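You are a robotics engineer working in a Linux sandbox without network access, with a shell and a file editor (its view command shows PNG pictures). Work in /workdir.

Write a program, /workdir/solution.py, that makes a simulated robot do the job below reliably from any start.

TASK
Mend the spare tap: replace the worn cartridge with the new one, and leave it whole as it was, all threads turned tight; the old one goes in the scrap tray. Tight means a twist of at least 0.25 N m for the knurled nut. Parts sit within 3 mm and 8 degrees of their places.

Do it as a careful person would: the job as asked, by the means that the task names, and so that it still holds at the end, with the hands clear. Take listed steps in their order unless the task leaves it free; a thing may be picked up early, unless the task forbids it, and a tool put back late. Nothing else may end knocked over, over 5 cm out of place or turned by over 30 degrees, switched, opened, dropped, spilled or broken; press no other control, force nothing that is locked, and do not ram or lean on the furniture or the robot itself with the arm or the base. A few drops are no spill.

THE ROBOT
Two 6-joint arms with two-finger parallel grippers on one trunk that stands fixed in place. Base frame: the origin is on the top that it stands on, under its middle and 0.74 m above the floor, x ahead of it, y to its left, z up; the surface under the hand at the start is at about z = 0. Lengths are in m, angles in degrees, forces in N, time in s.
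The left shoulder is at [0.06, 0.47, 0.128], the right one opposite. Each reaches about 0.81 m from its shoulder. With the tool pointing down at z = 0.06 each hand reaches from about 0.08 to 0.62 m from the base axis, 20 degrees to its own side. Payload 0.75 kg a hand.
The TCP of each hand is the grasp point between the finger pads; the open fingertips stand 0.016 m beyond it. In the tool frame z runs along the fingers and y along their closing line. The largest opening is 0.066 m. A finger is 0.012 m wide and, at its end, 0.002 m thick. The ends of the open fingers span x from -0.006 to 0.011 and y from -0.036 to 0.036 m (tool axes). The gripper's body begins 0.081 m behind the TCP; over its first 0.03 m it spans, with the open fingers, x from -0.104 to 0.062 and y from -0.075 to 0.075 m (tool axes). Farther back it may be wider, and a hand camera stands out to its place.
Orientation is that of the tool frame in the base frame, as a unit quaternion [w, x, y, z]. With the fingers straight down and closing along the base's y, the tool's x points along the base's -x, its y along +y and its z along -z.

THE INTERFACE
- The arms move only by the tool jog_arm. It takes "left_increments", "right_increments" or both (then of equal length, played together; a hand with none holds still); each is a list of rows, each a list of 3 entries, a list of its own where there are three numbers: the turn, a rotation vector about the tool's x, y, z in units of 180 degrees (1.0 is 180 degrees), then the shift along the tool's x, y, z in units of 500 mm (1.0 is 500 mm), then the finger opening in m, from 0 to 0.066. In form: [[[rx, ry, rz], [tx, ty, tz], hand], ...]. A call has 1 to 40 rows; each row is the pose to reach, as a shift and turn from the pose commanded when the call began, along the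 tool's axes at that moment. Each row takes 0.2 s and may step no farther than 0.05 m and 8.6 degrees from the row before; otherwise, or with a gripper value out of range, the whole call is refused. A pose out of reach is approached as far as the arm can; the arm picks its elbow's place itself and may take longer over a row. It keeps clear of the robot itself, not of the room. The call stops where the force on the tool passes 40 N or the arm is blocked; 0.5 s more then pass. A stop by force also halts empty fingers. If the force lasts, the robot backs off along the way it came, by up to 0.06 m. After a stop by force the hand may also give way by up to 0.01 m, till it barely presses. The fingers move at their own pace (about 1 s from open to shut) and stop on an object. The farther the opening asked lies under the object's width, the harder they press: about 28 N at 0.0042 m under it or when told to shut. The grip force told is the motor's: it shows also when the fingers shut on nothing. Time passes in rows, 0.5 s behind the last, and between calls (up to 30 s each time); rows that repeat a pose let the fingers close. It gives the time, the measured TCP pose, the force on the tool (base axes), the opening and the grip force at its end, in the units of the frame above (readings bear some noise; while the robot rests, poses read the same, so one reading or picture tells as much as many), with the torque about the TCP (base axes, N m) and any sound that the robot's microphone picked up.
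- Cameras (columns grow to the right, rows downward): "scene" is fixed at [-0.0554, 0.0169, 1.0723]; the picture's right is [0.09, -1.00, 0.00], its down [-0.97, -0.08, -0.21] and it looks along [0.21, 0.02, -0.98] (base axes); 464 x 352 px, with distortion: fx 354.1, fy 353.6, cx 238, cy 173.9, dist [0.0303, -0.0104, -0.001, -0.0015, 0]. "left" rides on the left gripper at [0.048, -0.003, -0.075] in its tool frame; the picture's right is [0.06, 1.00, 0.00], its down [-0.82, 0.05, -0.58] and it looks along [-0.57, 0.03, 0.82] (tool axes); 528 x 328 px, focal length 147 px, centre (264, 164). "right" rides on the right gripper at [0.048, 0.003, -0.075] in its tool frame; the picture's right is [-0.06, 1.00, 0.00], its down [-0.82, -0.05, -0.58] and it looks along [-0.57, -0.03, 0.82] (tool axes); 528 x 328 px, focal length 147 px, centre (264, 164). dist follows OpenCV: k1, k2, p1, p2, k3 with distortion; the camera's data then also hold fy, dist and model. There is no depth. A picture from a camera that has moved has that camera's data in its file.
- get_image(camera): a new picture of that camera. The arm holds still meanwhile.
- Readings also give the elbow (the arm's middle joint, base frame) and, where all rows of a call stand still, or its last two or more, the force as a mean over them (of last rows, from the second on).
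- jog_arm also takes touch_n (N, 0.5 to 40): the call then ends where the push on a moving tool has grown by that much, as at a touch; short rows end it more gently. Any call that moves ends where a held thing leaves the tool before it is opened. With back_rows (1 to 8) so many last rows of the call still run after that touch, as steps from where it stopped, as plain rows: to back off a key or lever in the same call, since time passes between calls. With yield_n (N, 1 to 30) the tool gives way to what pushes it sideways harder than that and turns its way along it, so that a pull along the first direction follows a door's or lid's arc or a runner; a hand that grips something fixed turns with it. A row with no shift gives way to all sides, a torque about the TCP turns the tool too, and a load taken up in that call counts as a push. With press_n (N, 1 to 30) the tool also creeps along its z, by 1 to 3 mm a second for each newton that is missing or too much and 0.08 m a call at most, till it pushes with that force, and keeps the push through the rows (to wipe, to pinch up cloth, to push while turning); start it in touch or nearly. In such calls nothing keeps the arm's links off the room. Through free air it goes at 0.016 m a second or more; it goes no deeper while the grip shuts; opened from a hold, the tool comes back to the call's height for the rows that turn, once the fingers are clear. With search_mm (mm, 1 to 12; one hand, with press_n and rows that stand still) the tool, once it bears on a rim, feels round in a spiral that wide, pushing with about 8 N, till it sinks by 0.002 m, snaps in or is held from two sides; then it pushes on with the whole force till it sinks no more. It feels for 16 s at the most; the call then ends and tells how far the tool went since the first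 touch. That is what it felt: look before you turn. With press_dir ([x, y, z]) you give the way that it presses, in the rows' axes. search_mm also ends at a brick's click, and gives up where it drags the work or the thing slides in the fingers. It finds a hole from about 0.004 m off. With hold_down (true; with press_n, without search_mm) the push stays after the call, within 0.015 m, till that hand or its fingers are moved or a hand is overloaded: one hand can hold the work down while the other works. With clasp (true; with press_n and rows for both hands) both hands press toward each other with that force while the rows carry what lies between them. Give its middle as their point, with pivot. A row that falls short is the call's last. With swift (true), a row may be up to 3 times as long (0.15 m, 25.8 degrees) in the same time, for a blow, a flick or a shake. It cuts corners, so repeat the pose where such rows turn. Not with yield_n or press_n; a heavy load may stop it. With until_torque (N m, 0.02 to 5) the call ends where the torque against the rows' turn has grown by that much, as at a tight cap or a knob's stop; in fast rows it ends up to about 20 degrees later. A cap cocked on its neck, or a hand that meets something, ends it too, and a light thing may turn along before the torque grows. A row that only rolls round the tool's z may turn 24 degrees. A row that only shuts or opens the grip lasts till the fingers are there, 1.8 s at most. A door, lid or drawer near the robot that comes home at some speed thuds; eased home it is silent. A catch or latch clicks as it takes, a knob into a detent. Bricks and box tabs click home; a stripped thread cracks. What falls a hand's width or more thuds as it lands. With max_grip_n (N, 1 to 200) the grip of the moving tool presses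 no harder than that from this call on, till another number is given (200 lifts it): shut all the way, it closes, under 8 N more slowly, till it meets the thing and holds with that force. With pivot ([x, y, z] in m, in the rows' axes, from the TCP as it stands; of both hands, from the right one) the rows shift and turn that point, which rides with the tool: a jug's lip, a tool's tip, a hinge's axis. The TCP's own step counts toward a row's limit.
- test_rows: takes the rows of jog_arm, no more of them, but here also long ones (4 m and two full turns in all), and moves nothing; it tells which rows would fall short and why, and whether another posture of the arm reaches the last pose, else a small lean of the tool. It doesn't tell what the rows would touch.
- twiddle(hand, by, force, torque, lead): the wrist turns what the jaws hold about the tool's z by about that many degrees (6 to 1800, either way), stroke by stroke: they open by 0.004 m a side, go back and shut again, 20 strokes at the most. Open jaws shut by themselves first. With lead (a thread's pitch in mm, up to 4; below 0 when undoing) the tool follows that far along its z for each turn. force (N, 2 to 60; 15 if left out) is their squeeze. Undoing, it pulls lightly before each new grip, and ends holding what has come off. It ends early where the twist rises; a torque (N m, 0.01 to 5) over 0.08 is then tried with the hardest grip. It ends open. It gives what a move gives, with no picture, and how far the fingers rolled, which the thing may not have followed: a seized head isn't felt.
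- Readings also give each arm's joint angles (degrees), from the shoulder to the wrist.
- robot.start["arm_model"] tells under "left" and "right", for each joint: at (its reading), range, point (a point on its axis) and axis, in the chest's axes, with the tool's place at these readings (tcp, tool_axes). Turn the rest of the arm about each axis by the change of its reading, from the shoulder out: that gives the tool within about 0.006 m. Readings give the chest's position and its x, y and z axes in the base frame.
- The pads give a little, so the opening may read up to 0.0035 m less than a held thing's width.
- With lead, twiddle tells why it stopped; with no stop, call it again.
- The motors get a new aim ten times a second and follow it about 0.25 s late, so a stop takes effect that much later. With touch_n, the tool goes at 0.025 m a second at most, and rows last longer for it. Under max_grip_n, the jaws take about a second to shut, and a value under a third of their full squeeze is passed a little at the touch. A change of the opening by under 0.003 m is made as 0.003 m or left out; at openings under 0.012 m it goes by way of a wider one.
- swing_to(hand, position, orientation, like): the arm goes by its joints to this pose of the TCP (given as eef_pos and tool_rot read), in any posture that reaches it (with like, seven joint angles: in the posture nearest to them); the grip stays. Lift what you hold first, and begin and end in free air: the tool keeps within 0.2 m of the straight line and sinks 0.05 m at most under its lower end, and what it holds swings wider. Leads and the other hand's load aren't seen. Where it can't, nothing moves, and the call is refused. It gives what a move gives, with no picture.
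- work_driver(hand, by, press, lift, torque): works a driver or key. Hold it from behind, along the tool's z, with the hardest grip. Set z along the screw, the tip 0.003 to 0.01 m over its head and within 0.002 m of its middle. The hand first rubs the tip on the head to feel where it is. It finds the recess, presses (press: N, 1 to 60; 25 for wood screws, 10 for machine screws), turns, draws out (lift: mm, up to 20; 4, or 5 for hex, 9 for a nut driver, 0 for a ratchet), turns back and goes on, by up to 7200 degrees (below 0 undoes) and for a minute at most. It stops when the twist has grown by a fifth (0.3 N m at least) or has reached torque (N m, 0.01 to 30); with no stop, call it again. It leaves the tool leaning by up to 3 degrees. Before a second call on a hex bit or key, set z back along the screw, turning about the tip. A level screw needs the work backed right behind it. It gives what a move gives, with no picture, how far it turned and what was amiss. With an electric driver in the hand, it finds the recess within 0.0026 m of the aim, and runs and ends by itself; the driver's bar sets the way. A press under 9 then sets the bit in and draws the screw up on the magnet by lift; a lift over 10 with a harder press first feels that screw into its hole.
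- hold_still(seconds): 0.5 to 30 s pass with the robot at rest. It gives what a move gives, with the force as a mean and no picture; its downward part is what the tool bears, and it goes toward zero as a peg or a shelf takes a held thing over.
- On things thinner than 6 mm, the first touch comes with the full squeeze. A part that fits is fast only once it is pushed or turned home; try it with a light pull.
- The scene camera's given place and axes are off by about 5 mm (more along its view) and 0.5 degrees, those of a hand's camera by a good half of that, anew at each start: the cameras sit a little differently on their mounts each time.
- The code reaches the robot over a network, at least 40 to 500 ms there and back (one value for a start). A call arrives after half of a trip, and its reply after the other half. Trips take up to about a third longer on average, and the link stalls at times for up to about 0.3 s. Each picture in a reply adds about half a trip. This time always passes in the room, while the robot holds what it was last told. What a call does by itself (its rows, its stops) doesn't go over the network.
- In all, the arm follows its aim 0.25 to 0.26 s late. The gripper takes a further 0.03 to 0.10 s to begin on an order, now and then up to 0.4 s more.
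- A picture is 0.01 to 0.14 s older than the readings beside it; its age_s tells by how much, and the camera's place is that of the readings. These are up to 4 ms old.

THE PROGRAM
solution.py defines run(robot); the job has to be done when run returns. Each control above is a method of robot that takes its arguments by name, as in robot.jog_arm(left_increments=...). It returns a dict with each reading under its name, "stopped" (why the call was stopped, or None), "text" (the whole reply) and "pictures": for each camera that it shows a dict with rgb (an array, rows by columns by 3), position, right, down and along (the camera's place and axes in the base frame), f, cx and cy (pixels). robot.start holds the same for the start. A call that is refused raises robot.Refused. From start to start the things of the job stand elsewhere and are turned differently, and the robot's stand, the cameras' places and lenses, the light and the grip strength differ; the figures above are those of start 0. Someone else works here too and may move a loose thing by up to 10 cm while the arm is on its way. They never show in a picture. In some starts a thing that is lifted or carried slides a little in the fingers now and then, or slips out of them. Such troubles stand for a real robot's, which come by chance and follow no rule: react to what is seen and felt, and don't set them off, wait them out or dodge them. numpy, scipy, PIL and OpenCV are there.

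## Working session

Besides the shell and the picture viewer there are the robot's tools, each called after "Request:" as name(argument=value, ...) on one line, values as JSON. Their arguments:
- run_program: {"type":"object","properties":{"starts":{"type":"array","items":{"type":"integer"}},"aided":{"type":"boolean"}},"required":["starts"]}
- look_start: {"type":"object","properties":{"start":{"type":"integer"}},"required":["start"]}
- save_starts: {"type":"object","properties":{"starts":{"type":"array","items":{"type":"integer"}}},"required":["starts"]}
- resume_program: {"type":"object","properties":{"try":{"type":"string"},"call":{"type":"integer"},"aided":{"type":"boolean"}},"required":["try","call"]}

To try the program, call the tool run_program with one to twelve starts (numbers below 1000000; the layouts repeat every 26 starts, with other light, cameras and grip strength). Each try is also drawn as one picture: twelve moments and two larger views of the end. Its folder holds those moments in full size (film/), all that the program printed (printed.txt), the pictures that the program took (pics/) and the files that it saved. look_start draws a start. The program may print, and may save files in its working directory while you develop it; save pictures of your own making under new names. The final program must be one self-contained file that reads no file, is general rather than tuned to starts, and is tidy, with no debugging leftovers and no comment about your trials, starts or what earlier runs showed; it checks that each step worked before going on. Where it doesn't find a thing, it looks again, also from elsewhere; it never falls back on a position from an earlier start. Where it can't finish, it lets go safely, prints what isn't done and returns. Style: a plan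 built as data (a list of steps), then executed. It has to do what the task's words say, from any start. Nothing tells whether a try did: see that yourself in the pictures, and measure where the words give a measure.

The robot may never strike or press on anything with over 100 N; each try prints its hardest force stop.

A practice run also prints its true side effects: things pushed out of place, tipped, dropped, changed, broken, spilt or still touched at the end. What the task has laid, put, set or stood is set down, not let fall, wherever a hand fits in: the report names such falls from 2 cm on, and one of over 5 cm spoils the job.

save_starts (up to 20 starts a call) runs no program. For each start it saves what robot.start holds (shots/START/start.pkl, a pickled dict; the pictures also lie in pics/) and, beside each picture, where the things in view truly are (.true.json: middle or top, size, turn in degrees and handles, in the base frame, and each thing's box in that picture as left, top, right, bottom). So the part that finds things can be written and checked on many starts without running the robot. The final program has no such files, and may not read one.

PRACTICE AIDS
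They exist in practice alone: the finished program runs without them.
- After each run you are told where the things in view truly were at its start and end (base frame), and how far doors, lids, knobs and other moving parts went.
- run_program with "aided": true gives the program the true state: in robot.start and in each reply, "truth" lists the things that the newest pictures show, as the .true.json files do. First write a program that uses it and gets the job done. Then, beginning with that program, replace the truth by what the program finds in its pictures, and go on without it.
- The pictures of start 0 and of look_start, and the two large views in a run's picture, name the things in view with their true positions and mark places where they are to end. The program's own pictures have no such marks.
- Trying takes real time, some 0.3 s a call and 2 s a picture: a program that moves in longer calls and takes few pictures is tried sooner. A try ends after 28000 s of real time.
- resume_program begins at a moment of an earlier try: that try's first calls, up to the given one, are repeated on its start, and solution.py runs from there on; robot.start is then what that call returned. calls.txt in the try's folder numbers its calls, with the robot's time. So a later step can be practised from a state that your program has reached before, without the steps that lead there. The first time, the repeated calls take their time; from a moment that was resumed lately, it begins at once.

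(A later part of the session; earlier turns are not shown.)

View /workdir/tmp/a.png

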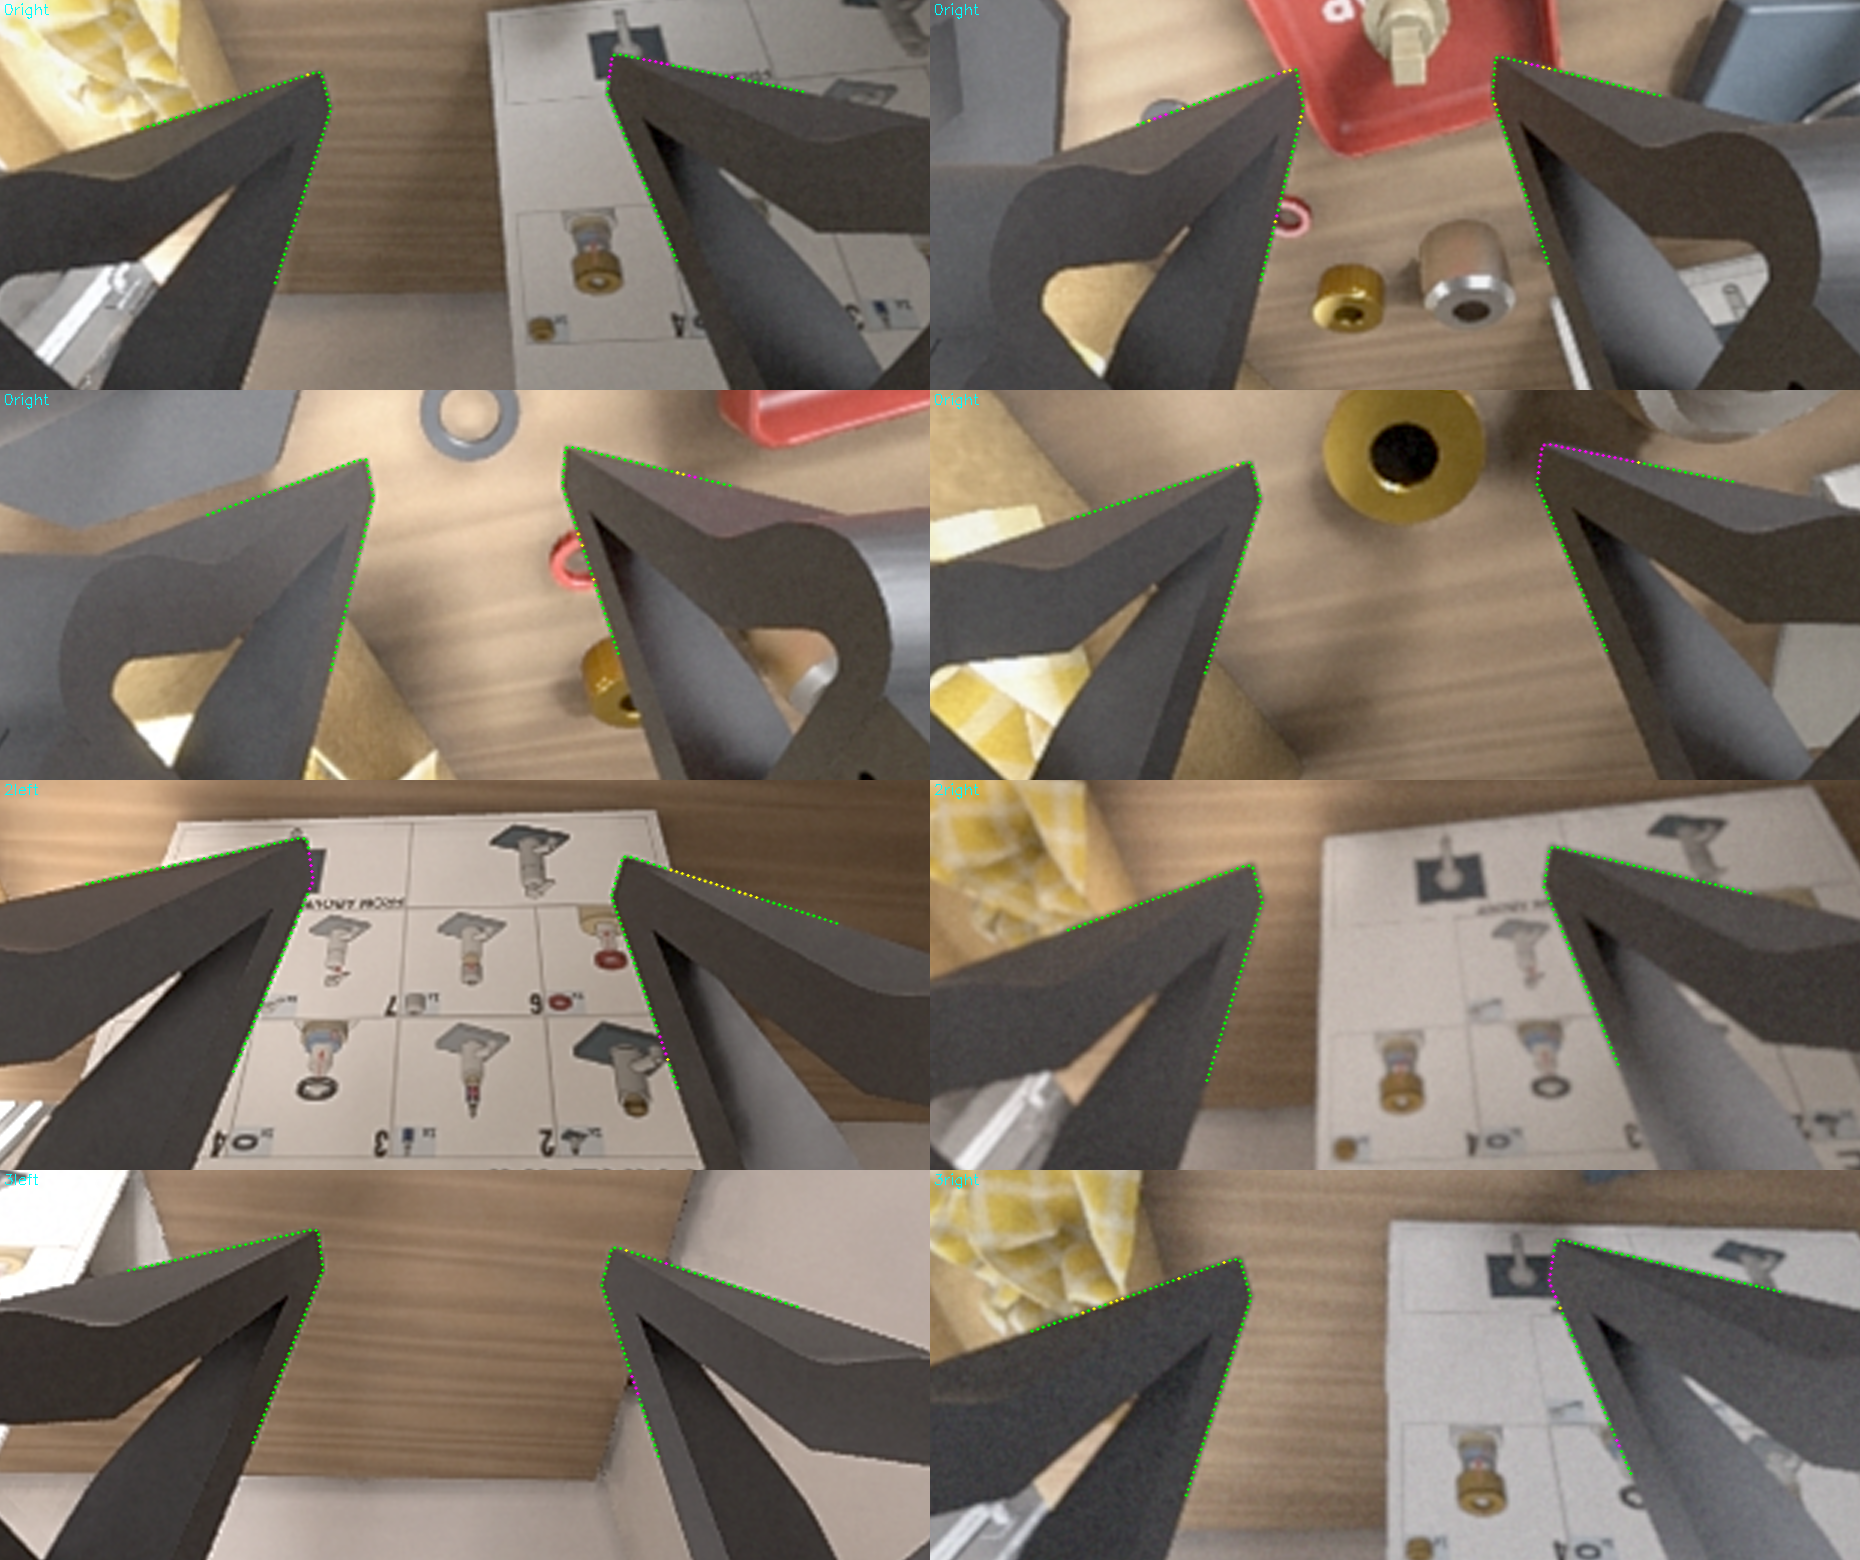

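```bash
cd /workdir && ls -la . src dev tmp && cat src/a_head.py src/c_vision.py
```

```text
.:
total 48
drwxr-xr-x  9 agent agent 4096 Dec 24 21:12 .
drwxr-xr-x 22 root  root  4096 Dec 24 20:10 ..
drwxr-xr-x  2 agent agent 4096 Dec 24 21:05 dev
drwxr-xr-x  2 agent agent 4096 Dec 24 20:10 pics
drwxr-xr-x 22 agent agent 4096 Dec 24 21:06 runs
drwxr-xr-x 28 agent agent 4096 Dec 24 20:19 shots
-rw-r--r--  1 agent agent 8413 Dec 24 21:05 solution.py
drwxr-xr-x  2 agent agent 4096 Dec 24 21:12 src
drwxr-xr-x  3 agent agent 4096 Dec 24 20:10 start0
drwxr-xr-x  2 agent agent 4096 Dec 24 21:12 tmp

dev:
total 84
drwxr-xr-x 2 agent agent 4096 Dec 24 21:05 .
drwxr-xr-x 9 agent agent 4096 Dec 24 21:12 ..
-rw-r--r-- 1 agent agent 3784 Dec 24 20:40 arm.py
-rw-r--r-- 1 agent agent  483 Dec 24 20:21 e1.py
-rw-r--r-- 1 agent agent 1266 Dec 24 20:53 e10.py
-rw-r--r-- 1 agent agent 2102 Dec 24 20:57 e11.py
-rw-r--r-- 1 agent agent 2361 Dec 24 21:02 e12.py
-rw-r--r-- 1 agent agent  977 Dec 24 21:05 e13.py
-rw-r--r-- 1 agent agent  960 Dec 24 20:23 e2.py
-rw-r--r-- 1 agent agent  791 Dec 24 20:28 e3.py
-rw-r--r-- 1 agent agent  730 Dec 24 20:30 e4.py
-rw-r--r-- 1 agent agent  976 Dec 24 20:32 e5.py
-rw-r--r-- 1 agent agent  859 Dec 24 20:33 e6.py
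-rw-r--r-- 1 agent agent 1884 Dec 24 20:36 e7.py
-rw-r--r-- 1 agent agent  261 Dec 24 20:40 e8.py
-rw-r--r-- 1 agent agent 1442 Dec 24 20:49 e9.py
-rw-r--r-- 1 agent agent 4007 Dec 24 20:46 fit0.py
-rw-r--r-- 1 agent agent 1202 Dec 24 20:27 kin.py
-rw-r--r-- 1 agent agent 2450 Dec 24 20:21 lib0.py
-rw-r--r-- 1 agent agent 1459 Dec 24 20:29 model0.py
-rw-r--r-- 1 agent agent 1493 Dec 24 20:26 viz.py

src:
total 20
drwxr-xr-x 2 agent agent 4096 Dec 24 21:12 .
drwxr-xr-x 9 agent agent 4096 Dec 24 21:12 ..
-rw-r--r-- 1 agent agent 2012 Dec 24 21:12 a_head.py
-rw-r--r-- 1 agent agent 7601 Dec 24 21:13 c_vision.py

tmp:
total 11124
drwxr-xr-x 2 agent agent    4096 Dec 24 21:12 .
drwxr-xr-x 9 agent agent    4096 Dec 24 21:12 ..
-rw-r--r-- 1 agent agent 2482793 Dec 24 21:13 a.png
-rw-r--r-- 1 agent agent  992434 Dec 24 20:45 b.png
-rw-r--r-- 1 agent agent    3436 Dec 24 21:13 dims.py
-rw-r--r-- 1 agent agent    2687 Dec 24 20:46 f1.py
-rw-r--r-- 1 agent agent    3470 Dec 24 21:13 g1.py
-rw-r--r-- 1 agent agent 1994073 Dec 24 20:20 hands.png
-rw-r--r-- 1 agent agent    1131 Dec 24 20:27 k1.py
-rw-r--r-- 1 agent agent     554 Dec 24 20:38 k2.py
-rw-r--r-- 1 agent agent     386 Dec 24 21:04 k3.py
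-rw-r--r-- 1 agent agent     321 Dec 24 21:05 k4.py
-rw-r--r-- 1 agent agent     478 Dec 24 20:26 o1.py
-rw-r--r-- 1 agent agent     500 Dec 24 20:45 o2.py
-rw-r--r-- 1 agent agent 1996496 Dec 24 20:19 scenes0.png
-rw-r--r-- 1 agent agent 2015318 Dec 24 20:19 scenes1.png
-rw-r--r-- 1 agent agent 1843537 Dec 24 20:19 scenes2.png
-rw-r--r-- 1 agent agent     387 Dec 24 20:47 v.py
"""Mends the spare tap: takes it apart, scraps the worn cartridge, fits the new one, rebuilds it.

Lengths are in m and angles in degrees. Poses are 4 x 4 matrices in the base frame. Each thing
is located by fitting a model of its edges to a picture from the hand that works on it.
"""
import math
from collections import namedtuple

import cv2
import numpy as np
from scipy.spatial.transform import Rotation


class Trouble(Exception):
    """A step did not work."""


# ---------------------------------------------------------------- poses

UP = np.array([0., 0., 1.])


def pose(rotation=None, position=(0, 0, 0)):
    matrix = np.eye(4)
    matrix[:3, :3] = np.eye(3) if rotation is None else rotation
    matrix[:3, 3] = position
    return matrix


def shift(x=0., y=0., z=0.):
    return pose(None, (x, y, z))


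def turn(vector, about=(0, 0, 0)):
    """The turn by a rotation vector (degrees) about a point."""
    rotation = Rotation.from_rotvec(np.radians(vector)).as_matrix()
    return pose(rotation, np.asarray(about) - rotation @ about)


def inverse(matrix):
    return pose(matrix[:3, :3].T, -matrix[:3, :3].T @ matrix[:3, 3])


def carried(matrix, points):
    return np.asarray(points) @ matrix[:3, :3].T + matrix[:3, 3]


def turn_of(matrix):
    return np.degrees(Rotation.from_matrix(matrix[:3, :3]).as_rotvec())


def yaw_of(matrix):
    return math.degrees(math.atan2(matrix[1, 0] - matrix[0, 1], matrix[0, 0] + matrix[1, 1]))


def lean_of(matrix):
    """The rotation vector that would stand a pose upright."""
    axis = np.cross(matrix[:3, 2], UP)
    return axis * math.degrees(math.atan2(np.linalg.norm(axis), matrix[2, 2])) / max(np.linalg.norm(axis), 1e-9)


def standing(position, yaw=0.):
    return shift(*position) @ turn(UP * yaw)


def pointing_down(yaw=0., pitch=0.):
    """The tool's turn: fingers down, hand camera behind, fingers swung ahead by pitch."""
    return turn(UP * yaw) @ turn([0, 180 - pitch, 0])


def wrapped(angle):
    return (angle + 180) % 360 - 180


# ---------------------------------------------------------------- pictures

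Fit = namedtuple('Fit', 'pose support')


class View:
    """A picture as planes of coolness, redness, yellowness and light, and its camera's pose."""

    def __init__(self, picture):
        red, green, blue = cv2.split(cv2.GaussianBlur(picture['rgb'].astype(np.float32), (0, 0), .6))
        self.planes = np.dstack([(blue - red) / (blue + red + 12), (red - green) / (red + green + 12),
                                 (green - blue) / (green + blue + 12), np.sqrt((red + green + blue) / 765)])
        axes = np.column_stack([picture['right'], picture['down'], picture['along']])
        self.camera = pose(Rotation.from_matrix(axes).as_matrix(), picture['position'])
        self.focal = picture['f']
        self.middle = np.array([picture['cx'], picture['cy']]) - .5
        self.hidden = np.zeros(red.shape, np.uint8)

    def project(self, place, points):
        """Pixels and depths of points that are given in the frame place."""
        local = carried(inverse(self.camera) @ place, points)
        depth = np.maximum(local[..., 2:], .004)
        return self.focal * local[..., :2] / depth + self.middle, depth

    def sample(self, pixels):
        flat = pixels.reshape(-1, pixels.shape[-2], 2).astype(np.float32)
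        values = cv2.remap(self.planes, flat[..., 0], flat[..., 1], cv2.INTER_LINEAR, borderMode=cv2.BORDER_REPLICATE)
        return values.reshape(pixels.shape[:-1] + (4,))

    def visible(self, pixels, hidden):
        height, width = hidden.shape
        shown = (pixels > 2).all(-1) & (pixels < [width - 3, height - 3]).all(-1)
        column, row = np.rint(pixels[shown]).astype(int).T
        shown[shown] = hidden[row, column] == 0
        return shown

    def hide(self, place, solids, hidden=None):
        """Leaves what lies behind these solids out of the fits to come."""
        hidden = self.hidden if hidden is None else hidden
        for solid in solids:
            hull = cv2.convexHull(np.rint(self.project(place, solid.corners)[0]).astype(np.int32))
            cv2.fillConvexPoly(hidden, hull, 1)
            cv2.polylines(hidden, [hull], True, 1, 2)

    def edges(self, place, solids, gap=2.):
        """Points on the model's visible edges: position, pixel, outward normal, contrast, solid."""
        hidden = self.hidden.copy()
        found = [(np.zeros((0, 3)), np.zeros((0, 2)), np.zeros((0, 2)), np.zeros((0, 5)), np.zeros(0, int))]
        for number, solid in reversed(list(enumerate(solids))):
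            lines = list(solid.lines)
            if solid.outline:
                hull = cv2.convexHull(self.project(place, solid.corners)[0].astype(np.float32), returnPoints=False)
                lines.append((solid.corners[np.r_[hull[:, 0], hull[0]]], solid.outline))
            for line, contrast in lines:
                start, depth = self.project(place, line)
                run = np.diff(start, axis=0)
                length = np.linalg.norm(run, axis=1) + 1e-9
                passed = np.r_[0, np.cumsum(length)]
                along = np.arange(gap / 2, min(passed[-1], 4000), gap)
                side = np.searchsorted(passed, along) - 1
                share = ((along - passed[side]) / length[side])[:, None]
                pixels = start[side] + run[side] * share
                share = share * depth[side] / (share * depth[side] + (1 - share) * depth[side + 1])
                points = line[side] * (1 - share) + line[side + 1] * share
                sense = np.sign(cv2.contourArea(start.astype(np.float32), oriented=True))
                normals = run[side][:, ::-1] * [sense, -sense] / length[side, None]
                shown = self.visible(pixels, hidden)
                found.append((points[shown], pixels[shown], normals[shown],
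                              np.tile(contrast, (shown.sum(), 1)), np.full(shown.sum(), number)))
            self.hide(place, [solid], hidden)
        return [np.concatenate(column) for column in zip(*found)]

    def strength(self, pixels, normals, contrast):
        """How much the picture looks like the wanted edge at these pixels."""
        step = (self.sample(pixels - .8 * normals) - self.sample(pixels + .8 * normals)) * contrast[..., :4]
        return np.where(contrast[..., 4], step.sum(-1), np.linalg.norm(step, axis=-1))

    def nearest_edge(self, pixels, normals, contrast, reach):
        """The distance along each normal to the likeliest edge, and that edge's weight."""
        steps = np.arange(-reach - .5, reach + .51, .25)
        values = self.strength(pixels[:, None] + normals[:, None] * steps[:, None], normals[:, None], contrast[:, None])
        middle = values[:, 2:-2]
        peaks = (middle >= values[:, 1:-3]) & (middle > values[:, 3:-1]) & (middle > 0)
        best = np.argmax(peaks * middle * np.exp(-.5 * (steps[2:-2] / reach) ** 2), 1)
        rows = np.arange(len(best))
        before, top, behind = (values[rows, best + k] for k in (0, 2, 4))
        finer = np.clip(.25 * (before - behind) / np.minimum(before - 2 * top + behind, -1e-6), -.3, .3)
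        return steps[best + 2] + finer, peaks[rows, best] * np.clip(top / .4, 0, 1) ** 2

    def slide(self, place, solids, reach):
        """Slides the model across the picture by up to reach (m): its best score and pose."""
        points, pixels, normals, contrast, _ = self.edges(place, solids, 3.)
        if len(points) < 12:
            return 0., place
        scale = self.project(place, points)[1].mean() / self.focal
        span = np.arange(-round(reach / scale), round(reach / scale) + 1)
        moves = np.stack(np.meshgrid(span, span), -1).reshape(-1, 2)
        scores = np.clip(self.strength(pixels + moves[:, None], normals, contrast), -.2, .6).mean(1) / .6
        return scores.max(), shift(*self.camera[:3, :2] @ moves[np.argmax(scores)] * scale) @ place

    def fit(self, place, solids, spread, pivot, expected=None, reaches=(3, 2, 1.5, 1.5)):
        """Fits a pose to the edges; spread is how far it may shift and turn (about pivot) from expected."""
        def moved(change):
            return shift(*change[:3]) @ turn(change[3:], pivot) @ expected

        expected = place if expected is None else expected
        spread = np.asarray(spread, float)
        offset = place @ inverse(expected)
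        change = np.r_[carried(offset, pivot) - pivot, turn_of(offset)]
        for reach in reaches:
            points, pixels, normals, contrast, owner = self.edges(moved(change), solids)
            if len(points) < 12:
                return Fit(expected, np.zeros(len(solids)))
            misses, weights = self.nearest_edge(pixels, normals, contrast, reach)
            slopes = np.column_stack([((self.project(moved(change + nudge), points)[0] - pixels) * normals).sum(1)
                                      for nudge in np.diag(spread) / 1000]) * 1000
            step = np.zeros(6)
            for softness in (1., .6, .4, .3, .3):
                trust = weights / (1 + ((misses - slopes @ step) / (reach * softness)) ** 2)
                step = np.linalg.solve(slopes.T @ (slopes * trust[:, None]) + np.eye(6),
                                       slopes.T @ (trust * misses) - change / spread)
            change = change + step * spread
        agreeing = np.sqrt(weights) * (abs(misses - slopes @ step) < .8)
        counts = np.bincount(owner, minlength=len(solids))
        self.last = pixels, normals, misses - slopes @ step, weights, owner, points
        return Fit(moved(change), np.bincount(owner, agreeing, len(solids)) / np.maximum(counts, 1))
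```

```bash
cd /workdir && cat tmp/dims.py tmp/g1.py tmp/v.py; cat dev/lib0.py dev/kin.py dev/arm.py
```

```text
import sys, pickle, glob, json
from PIL import Image
exec(open('/workdir/src/a_head.py').read()); exec(open('/workdir/src/c_vision.py').read())
np.set_printoptions(precision=2,suppress=True,linewidth=220,floatmode='fixed',sign=' ')
Solid = namedtuple('Solid', 'corners outline lines', defaults=(None, ()))
ANY=(3,3,3,5,0); COOL=(5,0,0,0,1); DARK=(0,0,0,-6,1); RED=(0,5,-3,0,1); GOLD=(0,0,5,0,1); GREY=(3,0,0,-4,1)
def circle(r,z,n=48):
    a=np.arange(n+1)*2*np.pi/n; return np.c_[r*np.cos(a),r*np.sin(a),np.full(n+1,z)]
def lathe(*p): return np.vstack([circle(*q) for q in p])
def box(x,y,z): return np.array([[a,b,c] for a in x for b in y for c in z],float)
def qpose(rd,h):
    q=rd[h+'_tool_rot']; return pose(Rotation.from_quat([q[1],q[2],q[3],q[0]]).as_matrix(),rd[h+'_eef_pos'])
def load(f):
    d=pickle.load(open(f,'rb')); return d['pic'],d['read']
def overlay(v,rgb,s=4,box=(150,10,380,230),title=''):
    im=((rgb/255.)**.7*255).astype(np.uint8); im=cv2.resize(im,None,fx=s,fy=s,interpolation=cv2.INTER_CUBIC)
    for L in getattr(v,'all',[v.last]):
      for q,m,w in zip(L[0],L[2],L[3]):
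        c=(0,255,0) if w>.25 and abs(m)<.5 else (255,255,0) if w>.25 and abs(m)<1 else (255,0,255)
        cv2.circle(im,tuple(np.round(((q+.5)*s-.5)*8).astype(int)),8,c,-1,cv2.LINE_AA,3)
    im=np.ascontiguousarray(im[box[1]*s:box[3]*s,box[0]*s:box[2]*s]); cv2.putText(im,title,(3,14),0,.5,(0,255,255),1); return im
def grid(ims,n,out='/workdir/tmp/a.png'):
    h=max(i.shape[0] for i in ims); w=max(i.shape[1] for i in ims)
    W=np.zeros((h*((len(ims)+n-1)//n),w*n,3),np.uint8)
    for k,i in enumerate(ims): W[k//n*h:k//n*h+i.shape[0],k%n*w:k%n*w+i.shape[1]]=i
    Image.fromarray(W).save(out)
def bundle(items,build,D,names,sig,rounds=4,reaches=(2,1.5)):
    """items: dicts with view,pose,spread,pivot,key ; build(D,item)->solids"""
    D=dict(D); D0=dict(D)
    for rnd in range(rounds):
        H=np.diag([1/sig.get(n,.002)**2 for n in names]); g=np.array([(D0[n]-D[n])/sig.get(n,.002)**2 for n in names])
        for it in items:
            v=it['view']; sol=build(D,it); f=v.fit(it['pose'],sol,it['spread'],it['pivot'],it['expected'],reaches); it['pose']=f.pose; it['support']=f.support
            P,px,nr,ct,ow=v.edges(f.pose,sol)
            if len(P)<12: continue
            m,w=v.nearest_edge(px,nr,ct,1.5); w=w/(1+(m/.5)**2)
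            Jp=np.column_stack([((v.project(shift(*n[:3])@turn(n[3:],it['pivot'])@f.pose,P)[0]-px)*nr).sum(1) for n in np.diag(it['spread'])/1000])*1000
            Jd=[]
            for n in names:
                E=dict(D); E[n]+=2e-4; s2=build(E,it); col=np.zeros(len(P))
                if any(not np.array_equal(a.corners,b.corners) or any(not np.array_equal(x[0],y[0]) for x,y in zip(a.lines,b.lines)) for a,b in zip(sol,s2)):
                    P2,px2,nr2,_,ow2=v.edges(f.pose,s2,.4)
                    d=np.linalg.norm(px[:,None]-px2[None],axis=2)+3*(ow[:,None]!=ow2[None])+2*(1-nr@nr2.T); k=d.argmin(1)
                    col=np.where(d.min(1)<1,((px2[k]-px)*nr).sum(1)/2e-4,0)
                Jd.append(col)
            Jd=np.array(Jd).T
            A=Jp.T@(Jp*w[:,None])+np.eye(6); B=Jp.T@(Jd*w[:,None])
            H+=Jd.T@(Jd*w[:,None])-B.T@np.linalg.solve(A,B); g+=Jd.T@(w*m)
        d=np.linalg.solve(H,g)
        for n,x in zip(names,d): D[n]+=x
    sd=np.sqrt(np.diag(np.linalg.inv(H)))
    print({n:'%.2f±%.2f'%(D[n]*1000,s*1000) for n,s in zip(names,sd)})
    return D
exec(open('/workdir/tmp/dims.py').read())
from scipy.optimize import least_squares
def line(g,w,s):
    ax,ay,x0,x1,bx,by,gap,t,z=g
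    L=np.array([[ax,ay,-.02],[x0,t,z],[x0,0,z],[x1,0,z],[bx,by,-.025]]); L[:,1]=s*(L[:,1]+w/2+gap); return L
def fingers(g,w): return [Solid(line(g,w,s)[1:3],None,[(line(g,w,s),GREY)]) for s in (-1,1)]
g=np.array([.016,.021,.0065,-.004,-.014,.002,0,.001,.016])
groups=[]
d0=pickle.load(open('/workdir/shots/0/start.pkl','rb'))
for s in range(26):
    d=pickle.load(open(f'/workdir/shots/{s}/start.pkl','rb'))
    for h in ('left','right'):
        v=View(d['pictures'][h]); T=qpose(d,h); v.camera=inverse(T)@v.camera
        groups.append(dict(x=np.zeros(6),views=[(v,d[h+'_width'],d['pictures'][h]['rgb'])],name=f'{s}{h}'))
for f in ['015_start0/h4','015_start0/g5','014_start0/f4','013_start0/e4','013_start0/e3','015_start0/g4','013_start0/e2','015_start0/h1']:
    P,rd=load(f'/workdir/runs/{f}.pkl'); v=View(P); v.camera=groups[1]['views'][0][0].camera.copy(); print(f,rd['right_width'])
    if rd['right_grip_force']<2: groups[1]['views'].append((v,rd['right_width'],P['rgb']))
SP=np.array([.002]*3+[.3]*3)
def M(x,v): return shift(*x[:3]*SP[:3])@turn(x[3:]*SP[3:],v.camera[:3,3])
for rnd in range(7):
    obs=[]
    for k,G in enumerate(groups):
        if rnd<3:
            v,w,_=G['views'][0]; sol=fingers(g,w); I=np.eye(4)
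            T=v.slide(I,sol,.007)[1]; T=v.fit(T,sol,SP,v.camera[:3,3],I,(5,3,2,1.5)).pose
            G['x']=np.r_[carried(T,v.camera[:3,3])-v.camera[:3,3],turn_of(T)]/SP
        for v,w,_ in G['views']:
            for s in (-1,1):
                L=line(g,w,s); P,px,nr,ct,ow=v.edges(M(G['x'],v),[Solid(L[1:3],None,[(L,GREY)])]); m,wt=v.nearest_edge(px,nr,ct,3 if rnd<3 else 1.5)
                seg=np.array([np.linalg.norm(P-L[i],axis=1)+np.linalg.norm(P-L[i+1],axis=1)-np.linalg.norm(L[i]-L[i+1]) for i in range(4)]).argmin(0)
                a=np.linalg.norm(P-L[seg],axis=1)/np.linalg.norm(L[seg+1]-L[seg],axis=1)
                obs.append((k,v,w,s,seg,a[:,None],px+nr*m[:,None],nr,np.sqrt(wt)))
    def res(g,xs,only=None):
        out=[]
        for k,v,w,s,seg,a,q,nr,wt in obs:
            L=line(g,w,s); out.append(((v.project(M(xs[k],v),L[seg]*(1-a)+L[seg+1]*a)[0]-q)*nr).sum(1)*wt)
        return out
    for inner in range(3):
        xs=np.array([G['x'] for G in groups]); r=res(g,xs); own=np.concatenate([np.full(len(x),o[0]) for x,o in zip(r,obs)]); r=np.concatenate(r)
        J=np.zeros((len(r),9+6*len(groups)))
        for j in range(9): e=np.zeros(9); e[j]=1e-5; J[:,j]=(np.concatenate(res(g+e,xs))-r)/1e-5
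        for j in range(6): e=np.zeros(6); e[j]=1e-3; J[np.arange(len(r)),9+6*own+j]=(np.concatenate(res(g,xs+e))-r)/1e-3
        W=1/(1+(r/.4)**2)/.5; pr=np.r_[np.array([.01]*6+[.0005,.0005,.0001])**-2,np.ones(6*len(groups))]
        cur=np.r_[0*g[:6],g[6],g[7]-.001,g[8]-.016,xs.ravel()]
        d=np.linalg.solve(J.T@(J*W[:,None])+np.diag(pr),-J.T@(W*r)-pr*cur); g+=d[:9]
        for k,G in enumerate(groups): G['x']=G['x']+d[9+6*k:15+6*k]
    xs=np.array([G['x'] for G in groups])*SP*[1e3,1e3,1e3,1,1,1]
    print(g*1000,'med',np.median(abs(r)),'mean',xs.mean(0),'sd',xs.std(0))
print(xs[:2], xs[::2].mean(0), xs[1::2].mean(0))
ims=[]
for G in [groups[1]]+groups[4:8]:
  for v,w,rgb in G['views'][:4]:
    P,px,nr,ct,ow=v.edges(M(G['x'],v),fingers(g,w)); v.last=(px,nr,*v.nearest_edge(px,nr,ct,1.5)); ims.append(overlay(v,rgb,3,(110,110,420,240),G['name']))
grid(ims,2)
import sys; sys.path.insert(0,'dev')
from viz import *
out=sys.argv[1]; n=int(sys.argv[2]); s=int(sys.argv[3]); box=[int(x) for x in sys.argv[4].split(',')]
ims=[]
for f in sys.argv[5:]:
    rgb=np.array(Image.open(f).convert('RGB'))
    ims.append(big(np.ascontiguousarray(rgb[box[1]:box[3],box[0]:box[2]]),s))
    cv2.putText(ims[-1],f[-22:],(3,14),0,.5,(255,255,0),1)
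grid(ims,n,out)
import math, time, json, pickle
import numpy as np
from scipy.spatial.transform import Rotation as Rot
from PIL import Image

DOWN = np.array([[-1., 0, 0], [0, 1, 0], [0, 0, -1]])
def qmat(q): return Rot.from_quat([q[1], q[2], q[3], q[0]]).as_matrix()
def rz(d): return Rot.from_euler('z', d, degrees=True).as_matrix()
def ry(d): return Rot.from_euler('y', d, degrees=True).as_matrix()
def rx(d): return Rot.from_euler('x', d, degrees=True).as_matrix()
def down(yaw=0, pitch=0): return rz(yaw) @ ry(-pitch) @ DOWN

class Bot:
    def __init__(s, robot):
        s.r = robot; s.last = robot.start; s.open = {'left': robot.start.get('left_width', .066), 'right': robot.start.get('right_width', .066)}
        s.open = {k: min(.066, v) for k, v in s.open.items()}
        s.log = []
    def pose(s, h):
        return np.array(s.last[h + '_eef_pos']), qmat(s.last[h + '_tool_rot'])
    def take(s, r, verbose=False):
        s.last = {**s.last, **r}
        if verbose: print(r['text'])
        return r
    def brief(s, h, tag=''):
        p, R = s.pose(h); L = s.last
        e = Rot.from_matrix(R @ DOWN.T).as_euler('xyz', degrees=True)
        print(tag, 't=%.1f' % L['clock'], h, np.round(p * 1000, 1), np.round(e, 1), 'F', L[h + '_force'], 'T', L[h + '_ft_torque'], 'w', L[h + '_width'], 'g', L[h + '_grip_force'], 'stop', L.get('stopped'))
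    def rel(s, h, dp, dR=None, w=None, step=.04, astep=7, hold=0, n=None, verbose=False, **kw):
        p, R = s.pose(h)
        if w is not None: s.open[h] = w
        t = R.T @ np.asarray(dp, float)
        rv = np.zeros(3) if dR is None else Rot.from_matrix(R.T @ dR @ R).as_rotvec()
        if n is None: n = max(1, math.ceil(np.linalg.norm(t) / step), math.ceil(np.degrees(np.linalg.norm(rv)) / astep))
        rows = [[list(rv * (i / n) / math.pi), list(t * (i / n) / .5), s.open[h]] for i in range(1, n + 1)]
        rows += [rows[-1]] * hold
        return s.take(s.r.jog_arm(**{h + '_increments': rows}, **kw), verbose)
    def go(s, h, pos, R=None, **kw):
        p, R0 = s.pose(h)
        return s.rel(h, np.asarray(pos) - p, None if R is None else R @ R0.T, **kw)
    def pic(s, cam, name):
        r = s.r.get_image(camera=cam)
        P = r['pictures'][cam]
        d = {'pic': P, 'read': {k: v for k, v in {**s.last, **r}.items() if k not in ('pictures', 'arm_model')}}
        pickle.dump(d, open(name + '.pkl', 'wb'))
        Image.fromarray(P['rgb']).save(name + '.png')
        return r
class Kin:
    def __init__(s, model, chest):
        keep = [0, 1, 3, 4, 5, 6]
        s.at = np.radians(np.array(model['at'])[keep])
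        s.pt = np.array(model['point'])[keep] + chest
        s.ax = np.array(model['axis'])[keep]; s.ax /= np.linalg.norm(s.ax, axis=1)[:, None]
        s.tcp = np.array(model['tcp']) + chest
        s.R0 = Rot.from_matrix(np.array(model['tool_axes']).T).as_matrix()
        s.keep = keep
    def fk(s, q):
        R = np.eye(3); t = np.zeros(3); P = []; A = []
        for j in range(6):
            P.append(R @ s.pt[j] + t); A.append(R @ s.ax[j])
            Q = Rot.from_rotvec(s.ax[j] * (q[j] - s.at[j])).as_matrix()
            t = t + R @ (s.pt[j] - Q @ s.pt[j]); R = R @ Q
        p = R @ s.tcp + t; A = np.array(A)
        return p, R @ s.R0, np.vstack([np.cross(A, p - np.array(P)).T, A.T])
    def ik(s, p, R, q):
        q = np.array(q, float)
        for _ in range(30):
            p0, R0, J = s.fk(q)
            e = np.r_[p - p0, Rot.from_matrix(R @ R0.T).as_rotvec()]
            if np.abs(e).max() < 1e-7: break
            d = np.linalg.solve(J.T @ J + 1e-6 * np.eye(6), J.T @ e)
            q += d * min(1, .3 / np.abs(d).max())
        return q
class Arm:
    BAND = np.radians([.08, .7, .35, .03, .0, .1])
    def __init__(s, robot, h, model=None):
        s.r = robot; s.h = h; st = robot.start
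        s.kin = Kin((model or st['arm_model'])[h], np.array([0, 0, .128]))
        s.lag = np.zeros(6); s.open = min(.066, st[h + '_width']); s.read(st)
    def read(s, r):
        h = s.h; s.last = r
        s.p = np.array(r[h + '_eef_pos']); s.R = qmat(r[h + '_tool_rot'])
        s.q = s.kin.ik(s.p, s.R, np.radians(np.array(r[h + '_joint angles'])[s.kin.keep]))
        s.width = r[h + '_width']; s.F = np.array(r[h + '_force'])
    def brief(s, tag=''):
        L = s.last; h = s.h
        e = Rot.from_matrix(s.R @ DOWN.T).as_euler('xyz', degrees=True)
        extra = [l for l in L['text'].split('\n') if not l.startswith(('left_', 'right_', 'chest', 'clock', 'right joints', 'left joints'))]
        print(tag, 't=%.1f' % L['clock'], h[0], np.round(s.p * 1000, 1), np.round(e, 1), 'F', L[h + '_force'], 'T', L[h + '_ft_torque'], 'w', L[h + '_width'], 'g', L[h + '_grip_force'], extra or '')
    def go(s, p=None, R=None, w=None, step=.028, astep=6, hold=1, comp=1., **kw):
        p = s.p if p is None else np.asarray(p, float); R = s.R if R is None else R
        if w is not None: s.open = w
        rv = Rot.from_matrix(R @ s.R.T).as_rotvec()
        n = max(1, math.ceil(np.linalg.norm(p - s.p) / step), math.ceil(np.degrees(np.linalg.norm(rv)) / astep))
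        q = s.q; lag = s.lag.copy(); p0, R0, _ = s.kin.fk(q + lag); rows = []; ref = q.copy()
        for i in range(1, n + 1):
            q = s.kin.ik(s.p + (p - s.p) * i / n, Rot.from_rotvec(rv * i / n).as_matrix() @ s.R, q)
            moved = np.abs(q - ref) > np.radians(.06)
            if comp: lag = np.where(moved, np.sign(q - ref) * s.BAND * comp, lag)
            ref = np.where(moved, q, ref)
            p1, R1, _ = s.kin.fk(q + lag)
            rows.append([list(Rot.from_matrix(R0.T @ R1).as_rotvec() / math.pi), list(R0.T @ (p1 - p0) / .5), s.open])
        rows += [rows[-1]] * hold
        r = s.r.jog_arm(**{s.h + '_increments': rows}, **kw)
        s.read(r)
        s.lag = np.clip(q + lag - s.q, -s.BAND, s.BAND)
        return r
    def fine(s, p, R, tol=.0007, n=4, **kw):
        for _ in range(n):
            s.go(p, R, **kw)
            if np.linalg.norm((s.p - p) * [1, 1, .6]) < tol: break
    def line(s, xy, z, R, dz=.004, tag=None, **kw):
        while abs(s.p[2] - z) > .0012:
            d = np.clip(z - s.p[2], -dz, dz)
            r = s.rel(np.r_[(np.asarray(xy)[:2] - s.p[:2]) * .5, d], **kw)
            if tag: s.brief(tag)
            if r['stopped']: return r
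    def rel(s, d, n=1, turn=0, hold=0, **kw):
        t = s.R.T @ np.asarray(d)
        rows = [[[0, 0, turn / 180 * i / n], list(t * i / n / .5), s.open] for i in range(1, n + 1)]
        rows += [rows[-1]] * hold
        q = s.kin.ik(s.p + d, s.R, s.q)
        r = s.r.jog_arm(**{s.h + '_increments': rows}, **kw); s.read(r)
        s.lag = np.clip(q + s.lag - s.q, -s.BAND, s.BAND)
        return r
    def grip(s, w, hold=0, **kw):
        s.open = w
        r = s.r.jog_arm(**{s.h + '_increments': [[[0, 0, 0], [0, 0, 0], w]] * (1 + hold)}, **kw); s.read(r); return r
    def pic(s, name, cam=None):
        r = s.r.get_image(camera=cam or s.h)
        P = r['pictures'][cam or s.h]
        d = {'pic': P, 'read': {k: v for k, v in {**s.last, **r}.items() if k not in ('pictures', 'arm_model')}}
        pickle.dump(d, open(name + '.pkl', 'wb'))
        Image.fromarray(P['rgb']).save(name + '.png')
        return r
def truth(r, *names):
    for t in r.get('truth', []):
        if not names or any(n in t['name'] for n in names): print('   TRUTH', {k: v for k, v in t.items() if k != 'box'})
np.set_printoptions(precision=2, suppress=True, linewidth=200)
```

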